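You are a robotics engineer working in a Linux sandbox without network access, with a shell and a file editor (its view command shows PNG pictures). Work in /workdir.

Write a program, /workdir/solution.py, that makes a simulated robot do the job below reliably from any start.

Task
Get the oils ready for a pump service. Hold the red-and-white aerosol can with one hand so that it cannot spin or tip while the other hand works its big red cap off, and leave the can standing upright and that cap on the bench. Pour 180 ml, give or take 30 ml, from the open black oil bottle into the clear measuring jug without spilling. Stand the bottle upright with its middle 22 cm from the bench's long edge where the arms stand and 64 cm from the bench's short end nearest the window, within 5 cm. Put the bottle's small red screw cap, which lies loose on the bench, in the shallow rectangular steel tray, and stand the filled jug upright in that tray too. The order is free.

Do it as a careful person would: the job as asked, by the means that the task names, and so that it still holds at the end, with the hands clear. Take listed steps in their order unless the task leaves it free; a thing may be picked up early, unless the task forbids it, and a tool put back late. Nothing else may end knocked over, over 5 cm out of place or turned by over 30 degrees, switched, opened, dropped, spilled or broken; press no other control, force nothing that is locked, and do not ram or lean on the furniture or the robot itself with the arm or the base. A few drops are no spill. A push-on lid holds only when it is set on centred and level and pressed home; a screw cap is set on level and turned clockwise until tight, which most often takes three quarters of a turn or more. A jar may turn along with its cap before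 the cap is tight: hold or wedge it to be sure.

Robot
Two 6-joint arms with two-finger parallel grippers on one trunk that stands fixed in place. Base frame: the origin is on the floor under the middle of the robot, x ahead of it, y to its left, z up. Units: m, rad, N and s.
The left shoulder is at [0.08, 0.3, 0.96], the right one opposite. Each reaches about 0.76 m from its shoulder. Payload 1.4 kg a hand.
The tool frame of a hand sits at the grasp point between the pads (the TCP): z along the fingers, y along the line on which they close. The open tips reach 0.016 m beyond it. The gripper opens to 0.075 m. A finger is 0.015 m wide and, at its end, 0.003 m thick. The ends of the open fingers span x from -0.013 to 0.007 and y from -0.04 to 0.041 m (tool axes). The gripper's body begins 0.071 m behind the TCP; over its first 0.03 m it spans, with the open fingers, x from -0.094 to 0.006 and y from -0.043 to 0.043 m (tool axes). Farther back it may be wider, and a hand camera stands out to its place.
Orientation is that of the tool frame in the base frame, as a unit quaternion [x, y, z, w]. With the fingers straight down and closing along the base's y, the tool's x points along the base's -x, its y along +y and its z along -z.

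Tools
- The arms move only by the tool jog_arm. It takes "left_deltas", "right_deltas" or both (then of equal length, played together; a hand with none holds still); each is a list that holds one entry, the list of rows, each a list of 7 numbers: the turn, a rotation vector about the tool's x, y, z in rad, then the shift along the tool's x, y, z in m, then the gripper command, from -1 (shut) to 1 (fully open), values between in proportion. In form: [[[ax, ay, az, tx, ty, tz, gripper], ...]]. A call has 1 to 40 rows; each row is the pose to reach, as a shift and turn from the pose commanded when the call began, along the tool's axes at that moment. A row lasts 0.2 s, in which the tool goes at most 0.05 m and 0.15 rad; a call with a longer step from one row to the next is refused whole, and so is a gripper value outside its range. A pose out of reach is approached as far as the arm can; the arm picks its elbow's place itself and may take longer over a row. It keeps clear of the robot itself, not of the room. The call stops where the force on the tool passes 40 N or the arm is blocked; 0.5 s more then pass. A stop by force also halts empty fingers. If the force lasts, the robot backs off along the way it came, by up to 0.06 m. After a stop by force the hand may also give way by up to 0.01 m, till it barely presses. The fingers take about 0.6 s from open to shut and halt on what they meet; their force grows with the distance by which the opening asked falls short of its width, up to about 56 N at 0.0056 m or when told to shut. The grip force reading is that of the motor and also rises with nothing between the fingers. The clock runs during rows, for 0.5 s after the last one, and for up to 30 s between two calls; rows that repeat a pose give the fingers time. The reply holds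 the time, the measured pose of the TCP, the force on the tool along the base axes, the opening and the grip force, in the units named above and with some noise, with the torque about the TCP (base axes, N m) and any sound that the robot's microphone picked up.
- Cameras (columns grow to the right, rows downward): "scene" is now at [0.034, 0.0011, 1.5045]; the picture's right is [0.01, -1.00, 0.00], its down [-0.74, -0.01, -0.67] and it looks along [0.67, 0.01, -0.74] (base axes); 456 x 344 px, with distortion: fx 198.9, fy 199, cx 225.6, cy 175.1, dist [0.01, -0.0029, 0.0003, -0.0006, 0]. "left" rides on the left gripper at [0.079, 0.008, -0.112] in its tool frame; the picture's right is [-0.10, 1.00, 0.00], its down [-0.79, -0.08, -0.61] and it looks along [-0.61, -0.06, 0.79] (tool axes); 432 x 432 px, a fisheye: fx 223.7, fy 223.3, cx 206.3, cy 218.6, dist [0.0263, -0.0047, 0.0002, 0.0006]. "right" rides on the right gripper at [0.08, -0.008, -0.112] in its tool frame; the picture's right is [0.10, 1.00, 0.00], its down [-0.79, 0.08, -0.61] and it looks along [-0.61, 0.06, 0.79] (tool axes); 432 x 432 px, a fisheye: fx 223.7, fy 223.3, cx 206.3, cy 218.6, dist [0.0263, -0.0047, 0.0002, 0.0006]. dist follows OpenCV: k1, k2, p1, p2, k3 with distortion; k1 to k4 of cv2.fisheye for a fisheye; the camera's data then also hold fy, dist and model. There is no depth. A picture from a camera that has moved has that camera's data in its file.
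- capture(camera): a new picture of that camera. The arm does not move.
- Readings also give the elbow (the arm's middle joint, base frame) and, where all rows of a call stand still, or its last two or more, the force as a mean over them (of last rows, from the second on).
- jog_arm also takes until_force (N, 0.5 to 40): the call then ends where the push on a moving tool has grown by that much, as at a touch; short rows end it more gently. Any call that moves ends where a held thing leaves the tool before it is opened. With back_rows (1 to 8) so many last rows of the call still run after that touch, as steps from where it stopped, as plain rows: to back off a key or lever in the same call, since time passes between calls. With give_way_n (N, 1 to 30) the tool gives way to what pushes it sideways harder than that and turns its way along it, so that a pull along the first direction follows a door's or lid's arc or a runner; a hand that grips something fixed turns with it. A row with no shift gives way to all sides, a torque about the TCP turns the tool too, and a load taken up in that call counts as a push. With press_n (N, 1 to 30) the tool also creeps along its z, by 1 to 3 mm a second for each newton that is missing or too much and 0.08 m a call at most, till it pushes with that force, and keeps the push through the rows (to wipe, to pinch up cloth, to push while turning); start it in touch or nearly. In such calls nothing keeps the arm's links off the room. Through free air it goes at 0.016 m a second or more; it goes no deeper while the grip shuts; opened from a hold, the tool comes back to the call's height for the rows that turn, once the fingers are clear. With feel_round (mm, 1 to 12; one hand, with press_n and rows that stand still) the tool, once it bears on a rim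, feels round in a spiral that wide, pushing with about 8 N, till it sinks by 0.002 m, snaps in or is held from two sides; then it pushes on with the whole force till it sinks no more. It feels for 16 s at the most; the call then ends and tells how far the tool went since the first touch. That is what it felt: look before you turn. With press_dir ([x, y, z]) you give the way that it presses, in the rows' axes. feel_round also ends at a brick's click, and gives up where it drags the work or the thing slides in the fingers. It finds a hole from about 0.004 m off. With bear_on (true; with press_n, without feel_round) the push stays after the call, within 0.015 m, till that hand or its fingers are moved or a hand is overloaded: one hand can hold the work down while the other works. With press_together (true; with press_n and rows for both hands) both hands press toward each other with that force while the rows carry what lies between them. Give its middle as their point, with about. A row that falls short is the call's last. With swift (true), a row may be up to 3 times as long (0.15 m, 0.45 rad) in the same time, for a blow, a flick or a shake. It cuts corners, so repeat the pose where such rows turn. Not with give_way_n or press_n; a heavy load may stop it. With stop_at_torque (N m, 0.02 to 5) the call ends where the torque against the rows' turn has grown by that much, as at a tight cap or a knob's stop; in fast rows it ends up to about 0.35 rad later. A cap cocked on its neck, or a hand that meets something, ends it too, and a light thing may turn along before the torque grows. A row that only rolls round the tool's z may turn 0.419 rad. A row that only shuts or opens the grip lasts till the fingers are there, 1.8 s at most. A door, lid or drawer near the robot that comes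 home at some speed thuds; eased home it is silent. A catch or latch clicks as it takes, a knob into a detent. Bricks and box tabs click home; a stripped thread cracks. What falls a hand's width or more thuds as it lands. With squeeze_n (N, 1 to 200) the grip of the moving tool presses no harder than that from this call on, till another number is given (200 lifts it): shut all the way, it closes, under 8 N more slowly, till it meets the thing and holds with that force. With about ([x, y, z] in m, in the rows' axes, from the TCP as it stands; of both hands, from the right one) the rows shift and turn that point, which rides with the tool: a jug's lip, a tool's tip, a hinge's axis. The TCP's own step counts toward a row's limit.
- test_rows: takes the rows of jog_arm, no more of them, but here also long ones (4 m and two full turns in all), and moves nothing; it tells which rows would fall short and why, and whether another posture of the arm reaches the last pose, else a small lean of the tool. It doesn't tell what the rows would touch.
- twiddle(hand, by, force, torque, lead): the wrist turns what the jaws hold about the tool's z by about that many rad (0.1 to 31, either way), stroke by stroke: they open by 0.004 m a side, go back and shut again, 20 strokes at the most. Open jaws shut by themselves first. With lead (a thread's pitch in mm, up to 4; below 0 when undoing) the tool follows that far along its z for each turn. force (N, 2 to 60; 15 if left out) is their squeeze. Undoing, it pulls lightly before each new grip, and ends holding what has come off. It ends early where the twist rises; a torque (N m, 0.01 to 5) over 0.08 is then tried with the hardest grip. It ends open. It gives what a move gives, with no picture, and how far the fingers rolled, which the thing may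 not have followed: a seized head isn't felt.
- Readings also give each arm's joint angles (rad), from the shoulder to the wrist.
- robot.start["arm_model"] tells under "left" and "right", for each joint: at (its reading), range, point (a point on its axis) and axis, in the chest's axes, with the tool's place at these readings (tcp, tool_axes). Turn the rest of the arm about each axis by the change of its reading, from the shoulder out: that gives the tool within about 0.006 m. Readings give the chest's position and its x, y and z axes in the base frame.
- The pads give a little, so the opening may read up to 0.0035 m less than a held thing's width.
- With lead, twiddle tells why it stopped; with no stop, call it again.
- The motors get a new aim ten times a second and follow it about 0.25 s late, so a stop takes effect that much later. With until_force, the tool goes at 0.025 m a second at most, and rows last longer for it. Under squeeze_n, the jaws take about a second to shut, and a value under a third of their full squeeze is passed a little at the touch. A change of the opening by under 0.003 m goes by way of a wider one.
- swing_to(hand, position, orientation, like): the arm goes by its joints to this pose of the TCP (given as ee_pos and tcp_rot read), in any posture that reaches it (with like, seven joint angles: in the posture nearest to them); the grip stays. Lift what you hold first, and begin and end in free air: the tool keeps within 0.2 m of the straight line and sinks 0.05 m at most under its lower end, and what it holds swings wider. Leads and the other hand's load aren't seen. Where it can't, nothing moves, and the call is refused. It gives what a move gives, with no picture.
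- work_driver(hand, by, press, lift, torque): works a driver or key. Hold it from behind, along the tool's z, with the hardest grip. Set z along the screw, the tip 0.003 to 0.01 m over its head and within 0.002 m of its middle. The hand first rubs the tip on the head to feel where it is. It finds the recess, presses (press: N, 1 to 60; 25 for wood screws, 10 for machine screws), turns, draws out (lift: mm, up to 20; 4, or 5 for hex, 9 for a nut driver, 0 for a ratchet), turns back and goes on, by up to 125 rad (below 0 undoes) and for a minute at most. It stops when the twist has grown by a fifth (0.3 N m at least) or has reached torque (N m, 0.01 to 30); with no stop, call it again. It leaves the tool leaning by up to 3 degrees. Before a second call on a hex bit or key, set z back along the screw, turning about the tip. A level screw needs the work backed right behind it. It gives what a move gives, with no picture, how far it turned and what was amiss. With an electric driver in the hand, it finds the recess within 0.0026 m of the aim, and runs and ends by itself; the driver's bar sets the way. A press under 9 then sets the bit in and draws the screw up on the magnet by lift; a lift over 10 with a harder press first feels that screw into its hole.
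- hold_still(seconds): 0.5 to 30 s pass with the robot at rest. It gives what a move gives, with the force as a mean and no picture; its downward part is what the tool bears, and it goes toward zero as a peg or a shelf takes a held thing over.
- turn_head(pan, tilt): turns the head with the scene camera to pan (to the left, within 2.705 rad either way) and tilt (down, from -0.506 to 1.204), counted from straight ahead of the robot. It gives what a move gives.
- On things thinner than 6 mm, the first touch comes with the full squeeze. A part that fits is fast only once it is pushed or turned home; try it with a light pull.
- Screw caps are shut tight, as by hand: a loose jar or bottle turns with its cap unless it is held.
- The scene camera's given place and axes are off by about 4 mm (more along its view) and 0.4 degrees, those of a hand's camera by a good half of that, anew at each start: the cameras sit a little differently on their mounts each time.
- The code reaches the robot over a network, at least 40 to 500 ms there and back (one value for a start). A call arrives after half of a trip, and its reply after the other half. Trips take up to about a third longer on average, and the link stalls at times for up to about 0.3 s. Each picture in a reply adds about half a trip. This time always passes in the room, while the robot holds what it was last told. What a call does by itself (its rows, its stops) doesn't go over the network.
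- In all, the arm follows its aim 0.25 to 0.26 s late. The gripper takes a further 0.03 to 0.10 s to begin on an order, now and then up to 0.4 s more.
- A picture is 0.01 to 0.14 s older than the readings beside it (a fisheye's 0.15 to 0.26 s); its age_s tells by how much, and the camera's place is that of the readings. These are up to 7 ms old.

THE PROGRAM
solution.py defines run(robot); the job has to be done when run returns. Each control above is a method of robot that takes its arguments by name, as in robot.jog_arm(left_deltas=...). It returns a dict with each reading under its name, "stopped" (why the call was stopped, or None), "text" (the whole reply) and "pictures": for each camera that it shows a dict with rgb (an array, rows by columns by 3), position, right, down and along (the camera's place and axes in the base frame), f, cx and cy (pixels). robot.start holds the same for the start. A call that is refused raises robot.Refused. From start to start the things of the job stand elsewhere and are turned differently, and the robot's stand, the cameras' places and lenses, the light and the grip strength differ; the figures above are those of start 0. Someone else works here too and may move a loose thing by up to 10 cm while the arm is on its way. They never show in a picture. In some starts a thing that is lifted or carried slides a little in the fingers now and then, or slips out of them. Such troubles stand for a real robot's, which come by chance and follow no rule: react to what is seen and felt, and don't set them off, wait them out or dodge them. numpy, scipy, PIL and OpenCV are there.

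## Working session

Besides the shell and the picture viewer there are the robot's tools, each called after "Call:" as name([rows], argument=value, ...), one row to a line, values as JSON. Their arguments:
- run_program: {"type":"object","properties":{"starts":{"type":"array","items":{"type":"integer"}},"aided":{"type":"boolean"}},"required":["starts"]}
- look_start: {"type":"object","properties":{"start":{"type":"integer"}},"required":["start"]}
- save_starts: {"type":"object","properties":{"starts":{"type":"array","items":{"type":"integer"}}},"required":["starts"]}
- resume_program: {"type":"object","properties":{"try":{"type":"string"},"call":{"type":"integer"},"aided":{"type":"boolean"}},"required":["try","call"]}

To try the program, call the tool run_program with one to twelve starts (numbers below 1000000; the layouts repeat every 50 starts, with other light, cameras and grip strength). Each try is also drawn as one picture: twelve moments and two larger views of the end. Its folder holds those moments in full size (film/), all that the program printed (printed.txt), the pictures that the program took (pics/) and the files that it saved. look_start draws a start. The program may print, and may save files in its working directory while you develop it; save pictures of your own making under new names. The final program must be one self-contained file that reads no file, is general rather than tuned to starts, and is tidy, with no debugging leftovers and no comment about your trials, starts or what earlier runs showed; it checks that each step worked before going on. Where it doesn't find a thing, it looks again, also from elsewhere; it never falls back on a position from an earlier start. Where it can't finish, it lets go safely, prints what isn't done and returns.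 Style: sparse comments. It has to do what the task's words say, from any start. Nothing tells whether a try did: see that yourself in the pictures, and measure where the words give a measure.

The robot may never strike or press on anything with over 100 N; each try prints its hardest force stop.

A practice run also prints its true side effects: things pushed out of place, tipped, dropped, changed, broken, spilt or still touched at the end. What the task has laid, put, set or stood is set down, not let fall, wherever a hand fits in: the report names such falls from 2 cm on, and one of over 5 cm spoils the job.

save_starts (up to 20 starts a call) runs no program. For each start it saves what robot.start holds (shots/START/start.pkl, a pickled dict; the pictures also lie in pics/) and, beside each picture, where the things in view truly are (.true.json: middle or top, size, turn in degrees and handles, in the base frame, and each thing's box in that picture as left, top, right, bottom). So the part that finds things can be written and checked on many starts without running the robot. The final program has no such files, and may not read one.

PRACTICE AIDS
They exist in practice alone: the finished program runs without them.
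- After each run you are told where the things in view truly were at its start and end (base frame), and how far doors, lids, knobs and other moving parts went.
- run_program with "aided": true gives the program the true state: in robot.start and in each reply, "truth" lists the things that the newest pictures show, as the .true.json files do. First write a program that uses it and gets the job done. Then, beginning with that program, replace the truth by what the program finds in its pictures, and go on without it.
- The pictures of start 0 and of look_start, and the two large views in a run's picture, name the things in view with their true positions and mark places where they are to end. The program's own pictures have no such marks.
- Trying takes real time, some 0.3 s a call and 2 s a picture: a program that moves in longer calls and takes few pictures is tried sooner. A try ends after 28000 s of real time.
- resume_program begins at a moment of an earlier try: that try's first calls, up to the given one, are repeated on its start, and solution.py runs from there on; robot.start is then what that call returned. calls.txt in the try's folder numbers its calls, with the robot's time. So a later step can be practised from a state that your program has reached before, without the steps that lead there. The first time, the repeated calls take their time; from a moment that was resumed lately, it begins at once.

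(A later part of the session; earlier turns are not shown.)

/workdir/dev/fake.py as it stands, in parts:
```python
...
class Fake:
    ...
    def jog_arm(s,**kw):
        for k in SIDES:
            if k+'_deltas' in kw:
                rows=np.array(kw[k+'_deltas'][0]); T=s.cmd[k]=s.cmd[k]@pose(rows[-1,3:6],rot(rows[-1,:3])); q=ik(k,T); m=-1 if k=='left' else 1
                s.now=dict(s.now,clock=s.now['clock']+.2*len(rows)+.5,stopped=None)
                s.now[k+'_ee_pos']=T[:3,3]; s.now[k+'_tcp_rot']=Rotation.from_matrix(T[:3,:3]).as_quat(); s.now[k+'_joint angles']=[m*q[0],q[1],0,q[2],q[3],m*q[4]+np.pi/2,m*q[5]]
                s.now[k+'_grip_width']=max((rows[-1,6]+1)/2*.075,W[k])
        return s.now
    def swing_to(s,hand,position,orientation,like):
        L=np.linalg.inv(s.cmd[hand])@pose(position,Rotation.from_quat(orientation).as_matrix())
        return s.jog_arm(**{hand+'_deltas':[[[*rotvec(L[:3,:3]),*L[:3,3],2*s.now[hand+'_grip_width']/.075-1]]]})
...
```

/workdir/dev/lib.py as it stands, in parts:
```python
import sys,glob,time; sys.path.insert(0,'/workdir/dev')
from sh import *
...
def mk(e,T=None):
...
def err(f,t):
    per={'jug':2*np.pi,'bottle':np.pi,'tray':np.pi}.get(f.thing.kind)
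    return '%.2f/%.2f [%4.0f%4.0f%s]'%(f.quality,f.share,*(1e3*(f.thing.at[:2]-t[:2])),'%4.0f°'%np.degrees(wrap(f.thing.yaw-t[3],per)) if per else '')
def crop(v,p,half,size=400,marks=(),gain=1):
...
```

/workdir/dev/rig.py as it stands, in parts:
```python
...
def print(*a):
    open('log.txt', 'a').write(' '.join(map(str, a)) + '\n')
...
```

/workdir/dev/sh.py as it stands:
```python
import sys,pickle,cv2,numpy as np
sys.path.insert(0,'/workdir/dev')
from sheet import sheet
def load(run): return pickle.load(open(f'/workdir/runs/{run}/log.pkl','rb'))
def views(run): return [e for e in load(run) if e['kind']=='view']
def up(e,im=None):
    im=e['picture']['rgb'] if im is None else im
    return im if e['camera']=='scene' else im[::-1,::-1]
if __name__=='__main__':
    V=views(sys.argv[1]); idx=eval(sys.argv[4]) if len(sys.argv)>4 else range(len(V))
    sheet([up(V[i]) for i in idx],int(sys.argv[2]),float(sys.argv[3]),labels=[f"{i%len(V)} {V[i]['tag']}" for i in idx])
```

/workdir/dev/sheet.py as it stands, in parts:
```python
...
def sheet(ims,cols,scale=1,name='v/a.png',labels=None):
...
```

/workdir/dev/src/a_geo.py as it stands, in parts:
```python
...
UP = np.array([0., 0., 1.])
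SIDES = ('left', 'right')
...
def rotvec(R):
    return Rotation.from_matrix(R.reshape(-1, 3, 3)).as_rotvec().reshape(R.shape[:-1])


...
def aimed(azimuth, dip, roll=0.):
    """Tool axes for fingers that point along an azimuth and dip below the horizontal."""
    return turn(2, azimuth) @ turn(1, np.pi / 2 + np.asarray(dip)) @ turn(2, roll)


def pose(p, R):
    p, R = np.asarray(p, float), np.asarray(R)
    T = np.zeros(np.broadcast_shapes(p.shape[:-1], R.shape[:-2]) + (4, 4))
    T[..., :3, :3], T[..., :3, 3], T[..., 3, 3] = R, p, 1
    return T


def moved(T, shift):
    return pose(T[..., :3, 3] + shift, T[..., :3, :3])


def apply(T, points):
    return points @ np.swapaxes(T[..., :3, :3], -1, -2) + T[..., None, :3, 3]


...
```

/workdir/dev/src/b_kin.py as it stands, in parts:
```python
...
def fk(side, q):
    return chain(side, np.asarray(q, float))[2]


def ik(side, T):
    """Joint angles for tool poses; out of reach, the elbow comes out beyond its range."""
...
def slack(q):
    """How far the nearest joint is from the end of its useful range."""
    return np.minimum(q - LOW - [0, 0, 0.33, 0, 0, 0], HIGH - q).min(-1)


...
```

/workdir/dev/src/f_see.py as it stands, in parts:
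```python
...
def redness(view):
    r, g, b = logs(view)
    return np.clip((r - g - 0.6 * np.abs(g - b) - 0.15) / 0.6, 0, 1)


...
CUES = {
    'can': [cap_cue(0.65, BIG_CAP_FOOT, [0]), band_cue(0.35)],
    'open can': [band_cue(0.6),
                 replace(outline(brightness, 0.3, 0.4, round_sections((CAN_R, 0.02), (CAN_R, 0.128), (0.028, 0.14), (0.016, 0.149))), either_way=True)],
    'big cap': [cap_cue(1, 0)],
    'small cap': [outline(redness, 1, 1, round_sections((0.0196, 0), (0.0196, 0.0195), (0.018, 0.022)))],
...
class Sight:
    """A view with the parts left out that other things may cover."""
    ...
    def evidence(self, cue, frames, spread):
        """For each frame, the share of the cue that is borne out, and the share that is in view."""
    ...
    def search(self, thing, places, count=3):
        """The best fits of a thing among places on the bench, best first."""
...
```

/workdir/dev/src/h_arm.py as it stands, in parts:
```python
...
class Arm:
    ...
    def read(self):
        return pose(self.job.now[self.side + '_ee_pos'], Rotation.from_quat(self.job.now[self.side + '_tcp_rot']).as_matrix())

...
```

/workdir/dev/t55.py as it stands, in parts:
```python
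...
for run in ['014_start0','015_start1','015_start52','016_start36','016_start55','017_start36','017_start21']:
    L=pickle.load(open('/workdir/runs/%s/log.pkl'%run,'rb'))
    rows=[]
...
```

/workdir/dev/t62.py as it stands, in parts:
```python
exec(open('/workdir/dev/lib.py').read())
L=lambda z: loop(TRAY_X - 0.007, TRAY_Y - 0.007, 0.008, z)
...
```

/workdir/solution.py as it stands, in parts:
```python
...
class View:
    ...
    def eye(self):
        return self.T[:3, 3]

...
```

```bash
cd /workdir; awk '/^== uncap/{c++} c>=1' runs/022_start4/log.txt | sed -n '1,200p' | grep -n -E 'view|spot|meet|pull_cap|TROUBLE|settle' | sed -n '8,40p' | cut -c1-170; python dev/ov.py 022_start4 3 1 "[17,18,19,20,21,22]" things
```

```text
34:spot can [0.6 1.4 -0.3 -0.1 -0.1] 0.26/0.58 [263.4 262.9 10.2 -25.0 41.7]
35:meet 0.02969 [420.0 -140.0 870.0] 0.3
37:   ~ r settle.wait 166.7 [421.3 -113.4 969.5] e [-1.3 -0.4 0.8 -0.2 0.6 0.1] F (0.4 -0.8 -1.6) w 0.0654  
39:   ~ l pull_cap.wait 176.2 [417.3 0.6 991.1] e [-0.0 -0.9 0.6 -0.1 -0.0 -0.2] F (-0.7 0.6 1.6) w 0.075  
40:view 17 left check_hold.reseat (can [-1.4 -3.5 -0.2] tilt 17)
41:spot can [-11.8 -9.8 -2.4 0.0 -0.1] 0.17/0.59 [145.1 141.9 108.2 48.5 58.7]
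42:   ~ l pull_cap.slide 179.4 [418.4 -57.8 1006.1] e [0.4 -0.7 0.8 -0.2 0.2 0.0] F (-4.2 2.6 -1.8) w 0.075  
43:   ~ l pull_cap.wait 180.5 [418.4 -57.9 1006.2] e [0.4 -0.6 0.7 -0.0 0.3 0.1] F (-3.1 3.9 -0.1) w 0.075  
44:view 18 left check_hold.reseat (can [-3.1 11.7 -2.2] tilt 17)
45:spot can [-1.8 -5.9 -134.2 0.0 0.4] 0.19/0.68 [81.8 83.7 -18.4 -18.5 150.4]
46:TROUBLE the can has slid in the fingers (attempt uncap pull_cap check_hold)
54:   ~ r settle.wait 200.2 [568.6 -257.4 1057.6] e [-1.0 1.4 2.6 0.1 -0.5 0.3] F (-5.2 1.1 -3.5) w 0.0654  
55:   ~ r settle.wait 201.5 [569.3 -257.0 1061.1] e [-1.7 1.0 -1.0 -0.3 0.1 0.2] F (-1.2 0 -3) w 0.0654  
56:   ~ r settle.wait 202.7 [569.4 -256.5 1061.2] e [-1.8 0.5 -1.1 0.0 0.3 0.1] F (1.2 -0.1 -3.4) w 0.0654  
57:view 19 right hover.reseat (can [9.2 14.8 135.0] tilt 0)
58:spot can [4.1 2.5 15.8 0.1 0.7] 0.09/0.65 [64.3 16.6 16.7 -25.0 -25.0]
59:view 20 right hover.review (can [9.2 14.8 135.0] tilt 0)
60:view 21 scene hover.review (can [9.2 14.8 135.0] tilt 0)
65:review
67:   ~ r settle.wait 208 [567.2 -256.0 1029.5] e [0.3 0.0 2.7 0.1 -0.1 -0.1] F (-0.9 0.5 -0.6) w 0.0654  
68:   ~ r settle.wait 209.2 [567.2 -256.2 1029.6] e [0.3 0.2 2.6 0.1 0.0 -0.2] F (-3.1 0.5 -2.4) w 0.0654  
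71:view 22 right place.set_down (can [16.9 13.3 135.6] tilt 2)
75:view 23 right place.set_down
81:view 24 right pick.review
87:view 25 scene pick.review
91:review can:missing
95:view 26 right seen.review
103:review can:missing
107:view 27 right seen.review
113:review can:missing
115:view 28 scene clear_doubts.locate
120:view 29 left seen.review
125:review can:missing
```

View /workdir/v/a.png

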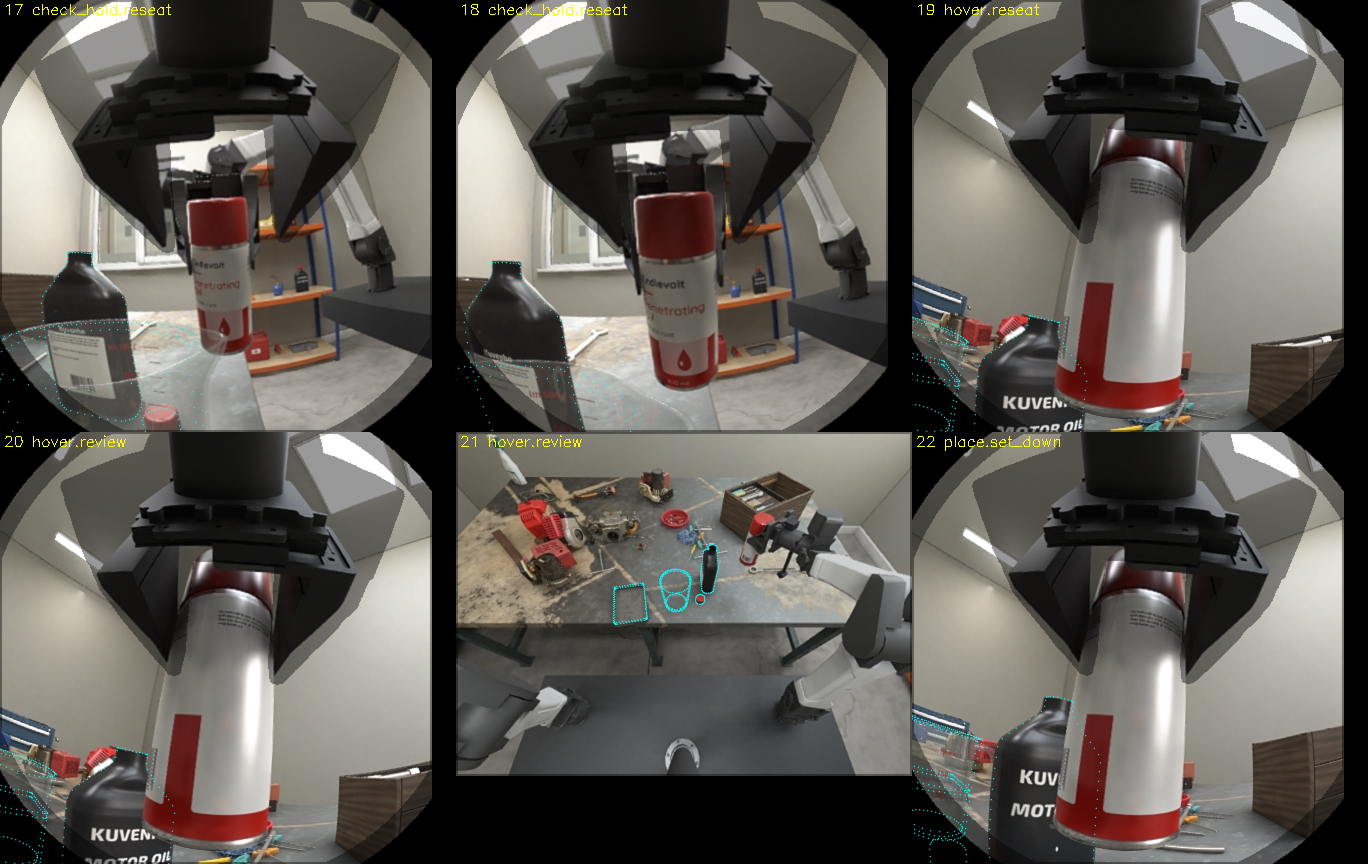

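```bash
cd /workdir; cat > dev/t63.py <<'E'
# puller's views of the held can
exec(open('/workdir/dev/lib.py').read())
tiles=[]
for run in sorted(p.split('/')[-1] for p in glob.glob('/workdir/runs/0[12][2-7]_*') if os.path.exists(p+'/log.pkl')):
    if run<'014': continue
    V=views(run); first=True
    for i,e in enumerate(V):
        c=e['camera']
        if c=='scene' or e['arms'][c]['held']: continue
        o=SIDES[c=='left']; a=e['arms'][o]
        if a['held']!='can' or 'can' not in e['seen'] or not ('spot' in e['tag'] or 'reseat' in e['tag']) or not first: continue
        first=False
        frame=fk(o,a['q'])@a['hold']; v=mk(e); t=e['seen']['can']
        d=np.linalg.norm(frame[:3,3]+.088*UP-v.eye)+.03
        s=Sight(v,[k for k in v.covers if np.linalg.norm(k.mean(0)-v.eye)<d])
        F=moved(frame,t[:3]-apply(frame,.081*UP[None])[0])
        print(run,i,[ '%.2f/%.2f'%tuple(s.evidence(k,F[None],.002)[:,0]) for k in CUES['can']],1e3*(F-frame)[:3,3])
        v.rgb=v.rgb*(.45+.55*s.free[...,None]); tiles.append(crop(v,apply(frame,.09*UP[None])[0],.125,250,[(CUES['can'],F,(0,255,255))]))
        v2=mk(e); v2.rgb=np.repeat(255*redness(v2)[...,None],3,-1).astype('f4'); tiles.append(crop(v2,apply(frame,.09*UP[None])[0],.125,250))
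sheet(tiles[-18:],6,1)
E
sed -i 's/^import sys,glob,time;/import sys,glob,time,os;/' dev/lib.py
export OMP_NUM_THREADS=1 OPENBLAS_NUM_THREADS=1; python dev/t63.py; grep -h 'set_down.wait' runs/0{14,15,16,17,22}_*/log.txt | awk '{print $0}' | cut -c6-100 | sed 's/.*e \[/[/' | cut -d' ' -f3 | tr '\n' ' '
```

```text
014_start0 17 ['0.11/0.34', '0.24/1.00'] [-2.1  3.4 -0.1]
014_start1 17 ['0.03/0.37', '-0.04/1.00'] [  1.7  -4.3 -16.8]
015_start1 27 ['0.05/0.34', '-0.07/1.00'] [ 5.4  1.6 -1.9]
015_start36 28 ['0.32/0.62', '-0.00/1.00'] [  3.5 -24.2 -64.9]
015_start52 28 ['0.05/0.34', '0.06/1.00'] [-6.6  5.1 -3.6]
016_start36 45 ['0.16/0.35', '0.03/1.00'] [ 8.9 -3.9 -4. ]
016_start55 28 ['0.06/0.40', '0.01/1.00'] [  1.5 -13.6 -29.6]
017_start21 29 ['0.09/0.33', '0.10/1.00'] [ 5.7 -4.9 -5.3]
017_start36 29 ['0.18/0.35', '0.07/1.00'] [ 7.6 -5.3 -3. ]
022_start21 30 ['0.08/0.35', '0.10/1.00'] [ 6.  -6.8 -8.7]
022_start36 30 ['0.14/0.35', '0.09/1.00'] [ 7.5 -6.2 -2.5]
022_start4 17 ['0.11/0.34', '-0.00/1.00'] [-1.4 -3.5 -0.2]
-0.1 -1.5 -2.5 -1.4 -9.6 -0.6 -3.4 -0.3 -2.8 6.2 -18.7 -1.5 -3.2 -2.5 -1.6 -2.4 -2.2 -3.6 -0.4 -0.7 -9.7 1.5 15.1 -2.9 -3.0 -5.2 -3.3 
```

View /workdir/v/a.png

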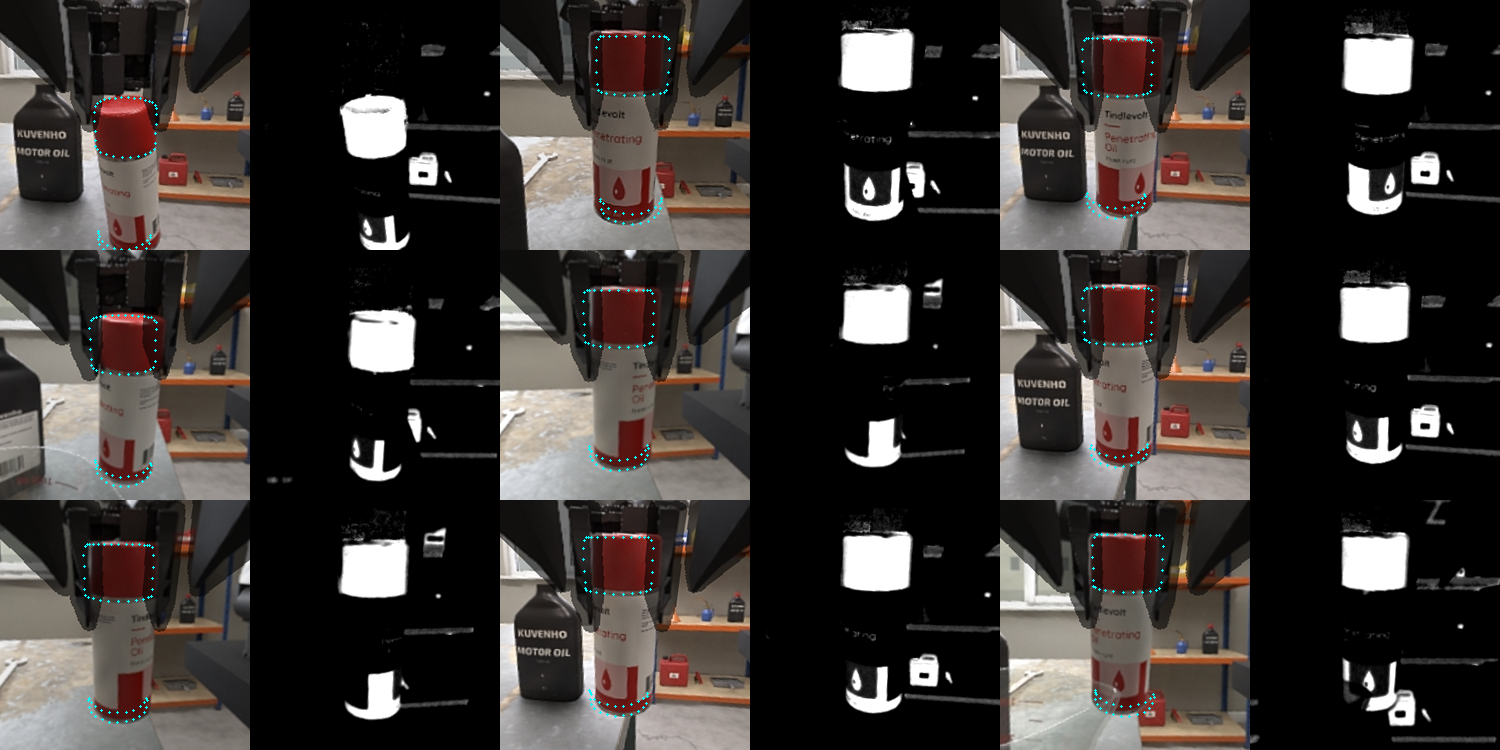

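```bash
cd /workdir; n=$(grep -n 'pour plan' runs/022_start21/log.txt | head -1 | cut -d: -f1); sed -n "$n,$((n+38))p" runs/022_start21/log.txt | cut -c1-175; python dev/ov.py 022_start21 3 1 "[61,62,63,64,65,66]" things
```

```text
pour plan 0.07444 (1.047 -1) [500.2 239.8 903.1] -1.571
   ~ r travel.follow 450.6 [582.3 -108.7 1042.3] e [0.2 -0.6 0.3 -0.0 -0.5 0.1] F (-0.3 0 -5.9) w 0.0571  
   ~ r travel.follow 457.3 [385.5 130.6 1048.7] e [0.3 -1.4 -6.0 -0.0 -0.3 0.6] F (0.8 0.1 0.8) w 0.0571  
overlook -1.371 0.38 0.5
   ~ l travel.follow 462.3 [361.3 203.5 883.7] e [99.9 66.5 140.0 -11.5 -2.3 -38.3] F (-2.5 2.4 0.6) w 0.0751  
   ~ l travel.follow 464 [367.8 182.2 876.5] e [93.4 87.8 147.2 -12.4 -2.2 -30.6] F (-3.6 4.9 -1.5) w 0.0751  
   ~ l overlook.wait 465 [367.8 182.2 876.5] e [93.4 87.8 147.2 -12.4 -2.2 -30.6] F (-3.3 4.9 0.3) w 0.0751  
view 62 left line_up.review (bottle [2.6 -8.9 -11.1] tilt 2)
   match 0.3628
register [0.9 2.7 -2.5 -0.1 -0.3 0.2]
   jug 0.42/0.84<2 -3 1 -1d> shift [1.5 -5.1 0.0] trust 1
   far 0.37/0.83<-6 -2 0>
   big cap 0.37/0.83<-6 -2 0> shift [-2.7 -4.6 0.0] trust 0.5
view 63 scene line_up.review (bottle [2.6 -8.8 -11.1] tilt 2)
   far 0.23/0.66<-3 1 0>
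   open can 0.23/0.66<-3 1 0> shift [-0.8 -4.6 0.0] trust 0
review
   ~ l travel.follow 470.2 [426.1 159.6 792.9] e [74.1 80.3 110.2 -3.7 1.8 -25.4] F (-7.7 3.6 17.2) w 0.0751  
   ~ rS settle.wait 471.2 [372.8 141.9 1049.8] e [12.9 -12.6 -7.2 -2.0 -0.4 -2.2] F (1.8 3.1 -3.4) w 0.0571  
   ~ rS settle.wait 472.3 [379.5 134.5 1045.7] e [6.3 -5.3 -3.1 -1.6 -1.3 -1.7] F (1.7 3 -4.5) w 0.0571  
view 64 scene check_hold.reseat (bottle [-0.6 -6.7 -11.7] tilt 3)
view 65 left check_hold.reseat (bottle [-0.6 -6.7 -11.7] tilt 3)
spot bottle [-5.1 -2.2 -15.3 0.0 -0.0] 0.17/0.69 0.01/0.03 [150.8 150.9 151.4 40.7 40.5]
   ~ r pour.tip 478.3 [402.1 114.5 1009.7] e [-2.4 8.4 -14.3 -1.4 0.8 -0.3] F (-0.8 -5.7 0) w 0.0571  
   ~ r settle.wait 479.6 [402.6 116.5 1008.4] e [-2.8 6.4 -13.0 -1.7 0.8 -0.4] F (-1.8 -11.3 2.2) w 0.0571  
   ~ r settle.wait 480.8 [406.6 121.1 1009.8] e [-6.8 1.8 -14.4 -2.1 1.4 0.8] F (-0.8 -12.8 3.2) w 0.0571  
view 66 scene check_hold.reseat (bottle [15.7 -11.4 5.1] tilt 54)
view 67 left check_hold.reseat (bottle [15.7 -11.4 5.1] tilt 54)
spot bottle [-4.7 -1.4 15.7 -0.1 0.2] 0.18/0.73 0.03/0.04 [186.3 186.1 161.4 73.9 73.8]
   ~ r pour.tip 484.8 [416.3 130.9 992.1] e [-39.0 10.4 -10.0 -0.9 5.0 8.4] F (4.3 -10.7 3.5) w 0.0573  
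   ~ rS settle.wait 486.3 [363.9 150.2 966.2] e [13.4 -8.9 15.9 1.7 -1.2 -0.7] F (-1.3 -1.4 -0.1) w 0.0573 stopped (left hand): the arm was blocked (hand on something outside)
STOP stopped (left hand): the arm was blocked (hand on something outside); the commanded pose is now the measured one clock: 486.3
left_ee_pos: [0.4306, 0.1556, 0.8001]
left_tcp_rot: [0.471, 0.778, -0.214, 0.356]
left_force: [0.1, -1.0, 2.8]
left_wrist_torque: [0.45, 0.21, 0.09]
left_grip_width: 0.0751
left_grasp_force: 0.1
left_joint angles: [0.178, 0.431, 0.0, 2.278, -0.187, 0.932, -0.7]
```

View /workdir/v/a.png

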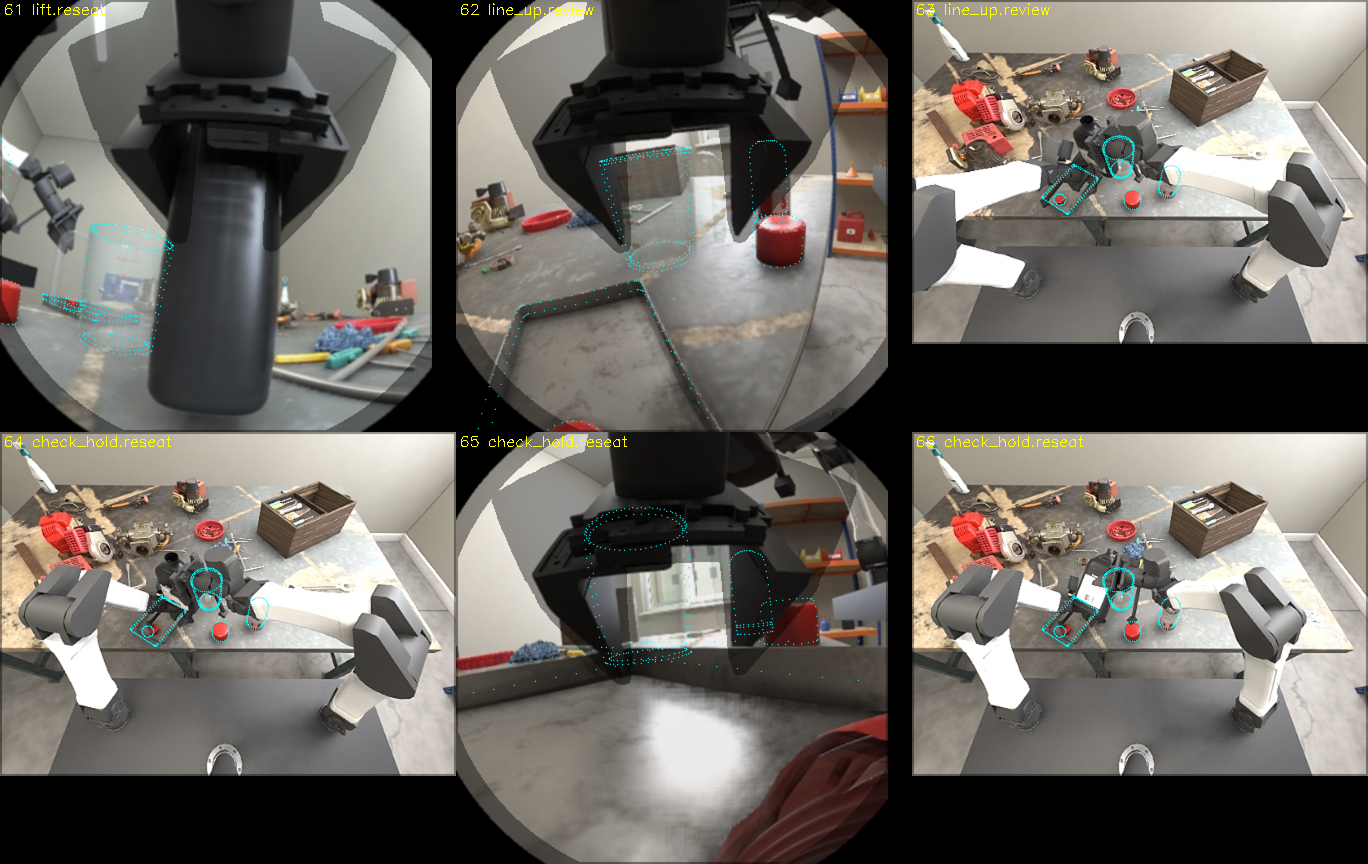

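```bash
cd /workdir; cat > dev/t55.py <<'E'
exec(open('/workdir/dev/lib.py').read())
import pickle
L=pickle.load(open('/workdir/runs/022_start21/log.pkl','rb'))
np.set_printoptions(precision=2,suppress=True,linewidth=200)
prev=None
for e in L:
    if e['kind']=='move' and e['side']=='left' and e['clock']<457: prev=e
    if e['kind']=='move' and e['side']=='left' and 457<e['clock']<471:
        print(e['clock'],len(e['commands']),'q',e['q'])
        if e['clock']<465: print(np.c_[e['commands'],fk('left',e['commands'])[:,:3,3]][::3])
print(prev['q'],prev['commands'][-1])
E
export OMP_NUM_THREADS=1; python dev/t55.py; grep -E ' 4(5[0-9]|6[0-9])\.' runs/022_start21/calls.txt
```

```text
462.3 21 q [-0.24 -0.14  2.45  0.16  0.25  0.36]
[[ 1.08 -0.29  1.68  0.9   0.02 -0.03  0.22  0.59  1.13]
 [ 1.03 -0.23  1.65  0.93  0.08  0.07  0.24  0.58  1.11]
 [ 0.96 -0.18  1.61  0.98  0.14  0.19  0.27  0.57  1.11]
 [ 0.89 -0.12  1.57  1.02  0.21  0.3   0.29  0.55  1.1 ]
 [ 0.82 -0.06  1.53  1.06  0.27  0.41  0.32  0.53  1.09]
 [ 0.75 -0.01  1.5   1.1   0.34  0.53  0.34  0.51  1.08]
 [ 0.68  0.05  1.46  1.15  0.41  0.64  0.36  0.49  1.07]]
464.0 21 q [-0.28 -0.05  2.39  0.17  0.3   0.44]
[[0.61 0.11 1.42 1.19 0.47 0.76 0.38 0.47 1.07]
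 [0.54 0.16 1.38 1.23 0.54 0.87 0.4  0.44 1.06]
 [0.47 0.22 1.34 1.27 0.6  0.99 0.42 0.41 1.05]
 [0.4  0.28 1.3  1.32 0.67 1.1  0.43 0.38 1.04]
 [0.33 0.33 1.27 1.36 0.73 1.22 0.44 0.35 1.04]
 [0.26 0.39 1.23 1.4  0.8  1.33 0.45 0.31 1.03]
 [0.19 0.45 1.19 1.44 0.86 1.45 0.46 0.28 1.03]]
465.0 1 q [-0.28 -0.05  2.39  0.17  0.3   0.44]
470.2 9 q [-0.18  0.43  2.28 -0.19  0.62  0.72]
[ 0.2  -0.95  2.75  0.42 -0.28 -0.35] [ 1.1  -0.31  1.69  0.89  0.01 -0.04]
223 450.6 s jog_arm
224 457.3 s jog_arm
225 462.3 s jog_arm
226 464.0 s jog_arm
227 465.0 s jog_arm
228 465.3 s capture
229 466.9 s capture
```

```bash
cd /workdir; cat > dev/t55.py <<'E'
exec(open('/workdir/dev/lib.py').read())
import pickle
np.set_printoptions(precision=2,suppress=True,linewidth=200)
for run in sorted(glob.glob('/workdir/runs/0[12][2-7]_*/log.pkl')):
    L=pickle.load(open(run,'rb')); last={}; k=0
    for e in L:
        if e['kind']!='move' or 'commands' not in e: continue
        s=e['side']; d=np.abs(e['commands'][-1]-e['q']).max(); p=last.get(s)
        if d>.17 and p is not None and np.abs(p['commands'][-1]-p['q']).max()<=.17:
            k+=1
            if k<3: print(run.split('/')[-2],e['clock'],s,e['who'][-3:],len(e['commands']),e['held'],'\n  from',p['q'],'\n  cmd ',e['commands'][-1],'\n  got ',e['q'])
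            if k==1 and '022_start21' in run: print(np.c_[e['commands'],fk(s,e['commands'])[:,:3,3]][::2]); print(p['clock'],last[SIDES[s=='left']]['q'])
        last[s]=e
E
export OMP_NUM_THREADS=1; python dev/t55.py
```

```text
014_start1 1281.0 left ['reach', 'settle', 'wait'] 2 None 
  from [-1.1   1.42  0.27  0.83 -0.38 -0.37] 
  cmd  [-1.09  1.6   0.25  0.73 -0.4  -0.38] 
  got  [-1.1   1.39  0.35  0.78 -0.39 -0.37]
017_start21 554.1 right ['fill_jug', 'pour', 'tip'] 18 bottle 
  from [ 0.43  0.72  1.63 -0.86 -0.73 -1.3 ] 
  cmd  [ 0.35  0.86  0.79  0.03 -0.96 -0.21] 
  got  [ 0.35  0.75  0.99 -0.07 -0.94 -0.22]
017_start21 795.1 right ['place', 'set_down', 'wait'] 3 bottle 
  from [-0.02  0.47  2.36 -1.19 -0.91 -0.2 ] 
  cmd  [-0.02  0.43  2.36 -1.02 -0.9  -0.25] 
  got  [-0.01  0.48  2.37 -1.19 -0.9  -0.2 ]
022_start21 350.2 left ['set_down', 'let_go', 'slide'] 7 None 
  from [-1.02  0.4   2.26 -0.11 -0.7  -0.86] 
  cmd  [-1.07  0.17  2.19  0.22 -0.73 -0.92] 
  got  [-1.04  0.29  2.24  0.05 -0.71 -0.89]
[[-1.03  0.36  2.26 -0.06 -0.71 -0.87  0.33  0.01  0.82]
 [-1.04  0.29  2.24  0.03 -0.71 -0.89  0.33  0.01  0.85]
 [-1.06  0.23  2.21  0.12 -0.72 -0.9   0.32  0.01  0.87]
 [-1.07  0.17  2.19  0.22 -0.73 -0.92  0.31  0.01  0.89]]
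348.6 [-1.08 -0.33  1.73  0.83  0.02 -0.  ]
022_start36 495.6 right ['park', 'travel', 'follow'] 37 None 
  from [ 0.61  0.8   1.83 -0.83  1.12  0.32] 
  cmd  [-0.29  0.11  1.51  0.5   0.56  0.22] 
  got  [-0.31  0.03  1.68  0.38  0.53  0.24]
```

```bash
cd /workdir; n=$(grep -n ' 350.2 ' runs/022_start21/log.txt | head -1 | cut -d: -f1); sed -n "$((n-12)),$((n+6))p" runs/022_start21/log.txt | cut -c1-175; grep -E ' 3(4[5-9]|5[0-9])\.' runs/022_start21/calls.txt; echo; n=$(grep -n ' 495.6 ' runs/022_start36/log.txt | head -1 | cut -d: -f1); sed -n "$((n-3)),$((n+3))p" runs/022_start36/log.txt | cut -c1-175; echo;  grep -E ' 79[0-9]\.?[0-9]? ' runs/017_start21/log.txt | cut -c1-150
```

```text
view 43 left hover.review (big cap [-0.9 -1.4 0.5] tilt 1)
   open can 0.38/0.90<2 -1 0> shift [4.3 -6.6 0.0] trust 0
   tray 0.75/0.61<-7 -4 0 -2d> shift [-2.0 -4.9 0.0] trust 0
view 44 scene hover.review (big cap [-0.9 -1.4 0.5] tilt 1)
   bottle 0.63/0.97<-4 -0 1 4d> shift [-0.3 0.1 0.0] trust 0
   jug 0.41/0.70<-1 -0 1 -1d> shift [-1.7 -1.4 0.0] trust 0
review
   ~ l set_down.slide 343.4 [332.0 20.1 821.8] e [-1.0 0.8 1.1 0.6 -0.3 0.2] F (0.7 0.1 2.1) w 0.0641  
   ~ l set_down.slide 345 [332.4 18.4 810.4] e [-1.4 2.5 -2.5 1.0 0.4 -0.0] F (0 -1.2 3.2) w 0.0641  
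   ~ l set_down.wait 346.4 [332.4 18.4 810.4] e [-1.4 2.5 -2.5 1.0 0.4 -0.0] F (0.8 -0.3 3.8) w 0.0641  
view 45 left place.set_down (big cap [1.5 -0.4 0.4] tilt 1)
   ~ l jaws.wait 348.6 [332.2 19.3 809.0] e [-1.2 1.7 -1.1 0.8 0.3 -0.1] F (-0.1 1.3 2.3) w 0.0751  
   ~ l let_go.slide 350.2 [321.3 20.6 840.6] e [-10.3 0.4 37.3 0.4 -0.2 -0.0] F (1.1 0.5 -2.4) w 0.0751  
view 46 left place.set_down
   ~ l travel.follow 351.7 [321.2 20.7 842.2] e [-114.5 567.4 277.6 -0.5 1.5 63.1] F (1.7 0.9 -2.7) w 0.0751  
   ~ l travel.follow 356.9 [267.6 377.0 936.6] e [-61.0 211.2 183.2 -1.4 6.8 28.0] F (1.5 -1.7 1) w 0.0751  
== fill_jug
grip bottle 0.011 None
grip bottle 0.04 (right 127)
161 345.0 s jog_arm
162 346.4 s jog_arm
163 346.7 s capture
164 348.6 s jog_arm
165 350.2 s jog_arm
166 350.5 s capture
167 351.7 s jog_arm
168 356.9 s jog_arm

   ~ r jaws.wait 484.2 [661.0 -167.2 895.2] e [-3.8 -2.6 -11.5 -0.5 2.0 -0.2] F (-2.3 0 -0.3) w 0.0749  
   ~ r let_go.slide 486.6 [571.9 -119.7 869.8] e [-1.3 -0.2 13.7 -0.7 2.0 -0.5] F (4 3 -2.5) w 0.0749  
view 97 right place.set_down
   ~ r travel.follow 495.6 [465.3 -506.6 1092.0] e [-258.7 -81.5 27.8 14.3 3.9 -15.2] F (-4.9 1.9 -4.9) w 0.0749  
   ~ r travel.follow 503.6 [192.1 -588.0 1091.9] e [14.6 -0.2 27.9 -1.2 3.2 0.6] F (0.3 -3.7 4.2) w 0.0749  
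== stow_jug
overlook 0 0.27 0.8

   ~ r settle.wait 790.9 [513.3 -184.1 928.7] e [-11.3 -0.3 -21.3 0.1 6.9 0.3] F (0.5 -1.1 0.6) w 0.057  
   ~ r settle.wait 792.1 [511.3 -184.8 926.0] e [-9.3 0.3 -18.6 -0.0 6.7 0.3] F (0.2 0.3 1.5) w 0.057  
   ~ r set_down.slide 793.7 [512.5 -185.0 910.2] e [-10.5 0.6 -17.8 0.0 6.5 0.2] F (-3.5 -0.3 3.5) w 0.057  
   ~ r set_down.wait 795.1 [510.7 -184.5 902.0] e [-8.7 0.1 -9.6 0.1 5.2 0.5] F (0.1 0.1 0.6) w 0.057  
   ~ r jaws.wait 797.3 [510.7 -184.7 902.1] e [-8.7 0.3 -9.7 -0.0 5.1 0.4] F (1 0.1 0.2) w 0.075  
   ~ r let_go.slide 799.9 [449.1 -262.4 894.5] e [-8.0 -1.4 -2.1 -0.7 5.1 0.6] F (3.3 -0.4 -3.1) w 0.075  
```

```bash
cd /workdir; python - <<'E'
exec(open('/workdir/dev/lib.py').read())
import pickle
L=[e for e in pickle.load(open('/workdir/runs/022_start21/log.pkl','rb')) if e['kind']=='move' and e['side']=='left' and 348<e['clock']<357]
open('dev/e23.py','w').write('Q=%r\n'%[np.round(e['commands'],6).tolist() for e in L]+'''
def run(robot):
    C=fk('left',Q[0][-1]); out=open('log.txt','w')
    for part in Q[1:]:
        T=fk('left',part); local=np.linalg.inv(C)@T
        rows=np.c_[rotvec(local[:,:3,:3]),local[:,:3,3],np.ones(len(local))].tolist()
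        print('TEST',robot.test_rows(left_deltas=[rows]),file=out)
        now=robot.jog_arm(left_deltas=[rows]); C=T[-1]
        print('JOG',len(rows),{k:v for k,v in now.items() if not k.startswith(('left','right','chest','head','text'))},[l for l in now['text'].split('\\n') if not l.startswith(('left_','right_','chest','head'))],file=out)
''')
E
cat dev/src/a_geo.py dev/src/b_kin.py dev/e23.py > solution.py
```

```text
(no output)
```

Call:
resume_program(try="022_start21", call=164)

```text
start 21: the program ran to its end; ended at 357 s after 6 calls; force stops 0; side effects: none; picture: runs/023_start21/film.png
truly, at the start (base frame, m): penetrating oil can middle [0.413, -0.131, 0.861], turned -147.0 degrees; motor oil bottle middle [0.588, -0.103, 0.891], turned 94.0 degrees; measuring jug middle [0.488, 0.075, 0.852], turned -175.0 degrees; front strip of the bench top [0.415, -0.09, 0.78], turned -90.0 degrees; lid middle [0.4, -0.03, 0.791], turned -90.0 degrees; steel parts tray middle [0.405, 0.269, 0.791], turned -31.0 degrees; steel parts tray top [0.405, 0.269, 0.782], turned -31.0 degrees; lid middle [0.413, -0.131, 0.933], turned -147.0 degrees; 24 mm spanner middle [0.58, -0.422, 0.787], turned -88.0 degrees; short T-spanner middle [0.644, 0.46, 0.786], turned 18.0 degrees; clutch rotor middle [0.525, 0.625, 0.84], turned to -0.0 degrees (shut 0.0, open 360.0); loose clutch middle [0.746, 0.271, 0.785], turned -90.0 degrees; stripped engine middle [0.551, 0.647, 0.844], turned -90.0 degrees; clutch drum middle [0.793, 0.414, 0.825], turned to 0.0 degrees (shut 0.0, open 360.0); long T-spanner middle [0.802, -0.064, 0.796], turned 16.0 degrees; 10 mm spanner middle [0.829, 0.283, 0.783], turned -92.0 degrees
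truly, at the end (base frame, m): penetrating oil can middle [0.397, -0.125, 0.861], turned -146.0 degrees; motor oil bottle middle [0.588, -0.103, 0.891], turned 94.0 degrees; measuring jug middle [0.488, 0.075, 0.852], turned -175.0 degrees; front strip of the bench top [0.415, -0.09, 0.78], turned -90.0 degrees; lid middle [0.352, 0.303, 0.792], turned -98.0 degrees; steel parts tray middle [0.405, 0.269, 0.791], turned -31.0 degrees; steel parts tray top [0.405, 0.269, 0.782], turned -31.0 degrees; clutch rotor middle [0.525, 0.625, 0.84], turned to -0.0 degrees (shut 0.0, open 360.0); lid middle [0.349, 0.018, 0.803], turned -31.0 degrees; primer bulb middle [0.495, 0.688, 0.873], slid to -0.0 (shut 0.0, open 0.006); stripped engine middle [0.551, 0.647, 0.844], turned -90.0 degrees; short T-spanner middle [0.644, 0.46, 0.786], turned 18.0 degrees; choke lever middle [0.537, 0.721, 0.893], turned to 0.0 degrees (shut 0.0, open 60.0)
truly, parts that move: clutch rotor turns from 0 (shut) to 360 (open) degrees: -0 at the start, -0 to -0 on the way, -0 at the end; clutch drum turns from 0 (shut) to 360 (open) degrees: 0 at the start, 0 to 0 on the way, 0 at the end; primer bulb slides from 0 (shut) to 6 (open) mm: -0 at the start, -0 to -0 on the way, -0 at the end; choke lever turns from 0 (shut) to 60 (open) degrees: 0 at the start, 0 to 0 on the way, 0 at the end
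```

```bash
cd /workdir; cut -c1-900 runs/023_start21/log.txt
```

```text
TEST {'stopped': None, 'text': "left hand would fall short: row 4, 5 (row 4: the arm would meet the robot's body; short by 0.004 m and 0.0 rad; another posture of the arm reaches the last pose)", 'left hand would fall short': "row 4, 5 (row 4: the arm would meet the robot's body; short by 0.004 m and 0.0 rad; another posture of the arm reaches the last pose)", 'pictures': {}}
JOG 7 {'stopped': None, 'clock': 350.5, 'pictures': {}} ['clock: 350.5', "left hand out of reach, approached as far as the arm can: row 4 (row 4: the arm would meet the robot's body; short by 0.005 m and 0.0 rad)", "left joints allow a turn about the tool's z of: [3.142, -1.047]"]
TEST {'stopped': None, 'text': "left hand would fall short: row 1, 2 (row 1: the arm would meet the robot's body; short by 0.006 m and 0.017 rad; another posture of the arm reaches the last pose)", 'left hand would fall short': "row 1, 2 (row 1: the arm would meet the robot's body; short by 0.006 m and 0.017 rad; another posture of the arm reaches the last pose)", 'pictures': {}}
JOG 24 {'stopped': None, 'clock': 351.7, 'pictures': {}} ['clock: 351.7', "left hand out of reach, approached as far as the arm can: row 1 (row 1: the arm would meet the robot's body; short by 0.006 m and 0.017 rad)", "left joints allow a turn about the tool's z of: [3.142, 0.0]"]
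TEST {'stopped': None, 'text': "left hand would fall short: row 21, 22, 23, 24 (row 21: the arm would meet the robot's body; short by 0.004 m and 0.0 rad; no clear posture reaches the last pose from here; it does with the tool turned by [-0.035, 0.227, 0.122] rad about the base axes)", 'left hand would fall short': "row 21, 22, 23, 24 (row 21: the arm would meet the robot's body; short by 0.004 m and 0.0 rad; no clear posture reaches the last pose from here; it does with the tool turned by [-0.035, 0.227, 0.122] rad about the base axes)", 'pictures': {}}
JOG 24 {'stopped': None, 'clock': 357.2, 'pictures': {}} ['clock: 357.2', "left hand out of reach, approached as far as the arm can: row 22 (row 22: the arm would meet the robot's body; short by 0.005 m and 0.0 rad)", "left joints allow a turn about the tool's z of: [0.0, -1.745]"]
```

```bash
cd /workdir
cat > dev/e24.py <<'E'
import pickle,time
def run(robot):
    now=robot.start; D=[]; rng=np.random.default_rng(1)
    rest={s:np.array([1.1 if s=='left' else -1.1,-0.3,1.7,0.9,0,0]) for s in SIDES}
    def go(s,T): return robot.swing_to(hand=s,position=T[:3,3].tolist(),orientation=Rotation.from_matrix(T[:3,:3]).as_quat().tolist())
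    for s in SIDES:
        T=pose(now[s+'_ee_pos'],Rotation.from_quat(now[s+'_tcp_rot']).as_matrix()); go(s,moved(T,.15*UP)); go(s,fk(s,rest[s]))
    def test(s,q,other):
        Q=rest[s]+np.outer(np.linspace(0,1,41)[1:]**.7,q-rest[s]); L=np.linalg.inv(fk(s,rest[s]))@fk(s,Q)
        try: text=robot.test_rows(**{s+'_deltas':[np.c_[rotvec(L[:,:3,:3]),L[:,:3,3],np.ones(40)].tolist()]})['text']
        except robot.Refused as e: text='REFUSED '+str(e)
        D.append((s,Q,other,text))
    def target(s,lo,hi,roll):
        while True:
            T=pose(rng.uniform(lo,hi),aimed(rng.uniform(-3.1,3.1),rng.uniform(-.1,1.4),roll*rng.uniform(-1,1))); q=ik(s,T)
            if slack(q)>-.03: return q
    try:
        for k in range(420):
            s=SIDES[k%6==5]; m=1 if s=='left' else -1
            if k%2: q=target(s,[.1,-.25 if m>0 else -.3,.8],[.45,.3 if m>0 else .25,1.25],.3)
            else: q=target(s,[.15,-.5,.8],[.8,.5,1.25],1.9*(k%4==0))
            test(s,q,None)
        for T in (pose([.4,-.08,1.1],aimed(1.5,.4)),pose([.45,0,1.1],aimed(.5,.3,1.5))):
            go('right',T)
            for k in range(50): test('left',target('left',T[:3,3]-[.12,.12,.1],T[:3,3]+.1,.2),ik('right',T))
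    finally: pickle.dump(D,open('d.pkl','wb'))
E
cat dev/src/a_geo.py dev/src/b_kin.py dev/e24.py > solution.py
```

```text
(no output)
```

Call:
run_program(starts=[0], aided=true)

```text
start 0: the program crashed; ended at 0 s after 1 calls; force stops 0; side effects: none; picture: runs/024_start0/film.png
truly, at the start (base frame, m): penetrating oil can middle [0.531, -0.37, 0.861], turned 138.0 degrees; motor oil bottle middle [0.481, -0.17, 0.891], turned 24.0 degrees; measuring jug middle [0.608, 0.08, 0.852], turned 90.0 degrees; front strip of the bench top [0.515, -0.09, 0.78], turned -90.0 degrees; lid middle [0.5, -0.03, 0.791], turned -90.0 degrees; steel parts tray middle [0.517, 0.316, 0.791], turned -131.0 degrees; steel parts tray top [0.517, 0.316, 0.782], turned -131.0 degrees; lid middle [0.531, -0.37, 0.933], turned 138.0 degrees; short T-spanner middle [0.744, 0.46, 0.786], turned 18.0 degrees; clutch rotor middle [0.625, 0.625, 0.84], turned to -0.0 degrees (shut 0.0, open 360.0); 24 mm spanner middle [0.68, -0.422, 0.787], turned -88.0 degrees; stripped engine middle [0.651, 0.647, 0.844], turned -90.0 degrees; primer bulb middle [0.595, 0.688, 0.873], slid to -0.0 (shut 0.0, open 0.006)
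truly, at the end (base frame, m): penetrating oil can middle [0.531, -0.37, 0.861], turned 138.0 degrees; motor oil bottle middle [0.481, -0.17, 0.891], turned 24.0 degrees; measuring jug middle [0.608, 0.08, 0.852], turned 90.0 degrees; front strip of the bench top [0.515, -0.09, 0.78], turned -90.0 degrees; lid middle [0.5, -0.03, 0.791], turned -90.0 degrees; steel parts tray middle [0.517, 0.316, 0.791], turned -131.0 degrees; steel parts tray top [0.517, 0.316, 0.782], turned -131.0 degrees; lid middle [0.531, -0.37, 0.933], turned 138.0 degrees; short T-spanner middle [0.744, 0.46, 0.786], turned 18.0 degrees; clutch rotor middle [0.625, 0.625, 0.84], turned to -0.0 degrees (shut 0.0, open 360.0); 24 mm spanner middle [0.68, -0.422, 0.787], turned -88.0 degrees; stripped engine middle [0.651, 0.647, 0.844], turned -90.0 degrees; primer bulb middle [0.595, 0.688, 0.873], slid to -0.0 (shut 0.0, open 0.006)
truly, parts that move: clutch rotor turns from 0 (shut) to 360 (open) degrees: -0 at the start, -0 to -0 on the way, -0 at the end; primer bulb slides from 0 (shut) to 6 (open) mm: -0 at the start, -0 to -0 on the way, -0 at the end
Traceback (most recent call last):
  File "solution.py", line 207, in run
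    T=pose(now[s+'_ee_pos'],Rotation.from_quat(now[s+'_tcp_rot']).as_matrix()); go(s,moved(T,.15*UP)); go(s,fk(s,rest[s]))
                                                                                ~~^^^^^^^^^^^^^^^^^^^
  File "solution.py", line 205, in go
    def go(s,T): return robot.swing_to(hand=s,position=T[:3,3].tolist(),orientation=Rotation.from_matrix(T[:3,:3]).as_quat().tolist())
                        ~~~~~~~~~~~~~~^^^^^^^^^^^^^^^^^^^^^^^^^^^^^^^^^^^^^^^^^^^^^^^^^^^^^^^^^^^^^^^^^^^^^^^^^^^^^^^^^^^^^^^^^^^^^^^^
Refused: it found no way there; nothing moved
```

```bash
cd /workdir; cat > dev/t64.py <<'E'
exec(open('/workdir/dev/lib.py').read())
import pickle,re
from collections import Counter
np.set_printoptions(precision=2,suppress=True,linewidth=200)
D=pickle.load(open('/workdir/runs/024_start0/d.pkl','rb'))
S=[]
for s,Q,o,t in D:
    m=re.search(r'\(row (\d+): ([^;)]*)',t)
    S.append((s,Q,o,int(m[1]) if m else 0,m[2] if m else t[:60]))
if __name__=='__main__':
  print(Counter((x[4],x[2] is not None) for x in S))
E
python dev/t64.py
```

```text
Traceback (most recent call last):
  File "/workdir/dev/t64.py", line 5, in <module>
    D=pickle.load(open('/workdir/runs/024_start0/d.pkl','rb'))
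                  ~~~~^^^^^^^^^^^^^^^^^^^^^^^^^^^^^^^^^^^^^^^
FileNotFoundError: [Errno 2] No such file or directory: '/workdir/runs/024_start0/d.pkl'
```

```bash
cd /workdir; python - <<'E'
s=open('dev/e24.py').read()
s=s.replace("go(s,moved(T,.15*UP));","go(s,fk(s,ik(s,T)-.75*np.eye(6)[1]));")
s=s.replace("            go('right',T)\n","            try: go('right',T)\n            except robot.Refused: print('refused'); continue\n")
s=s.replace("(pose([.4,-.08,1.1],aimed(1.5,.4)),pose([.45,0,1.1],aimed(.5,.3,1.5)))","(pose([.4,-.08,1.08],aimed(1.5,.4)),pose([.45,0,1.1],aimed(.5,.3,1.5)))")
open('dev/e24.py','w').write(s)
E
cat dev/src/a_geo.py dev/src/b_kin.py dev/e24.py > solution.py; sed -i 's/024_start0/025_start0/' dev/t64.py
```

```text
(no output)
```

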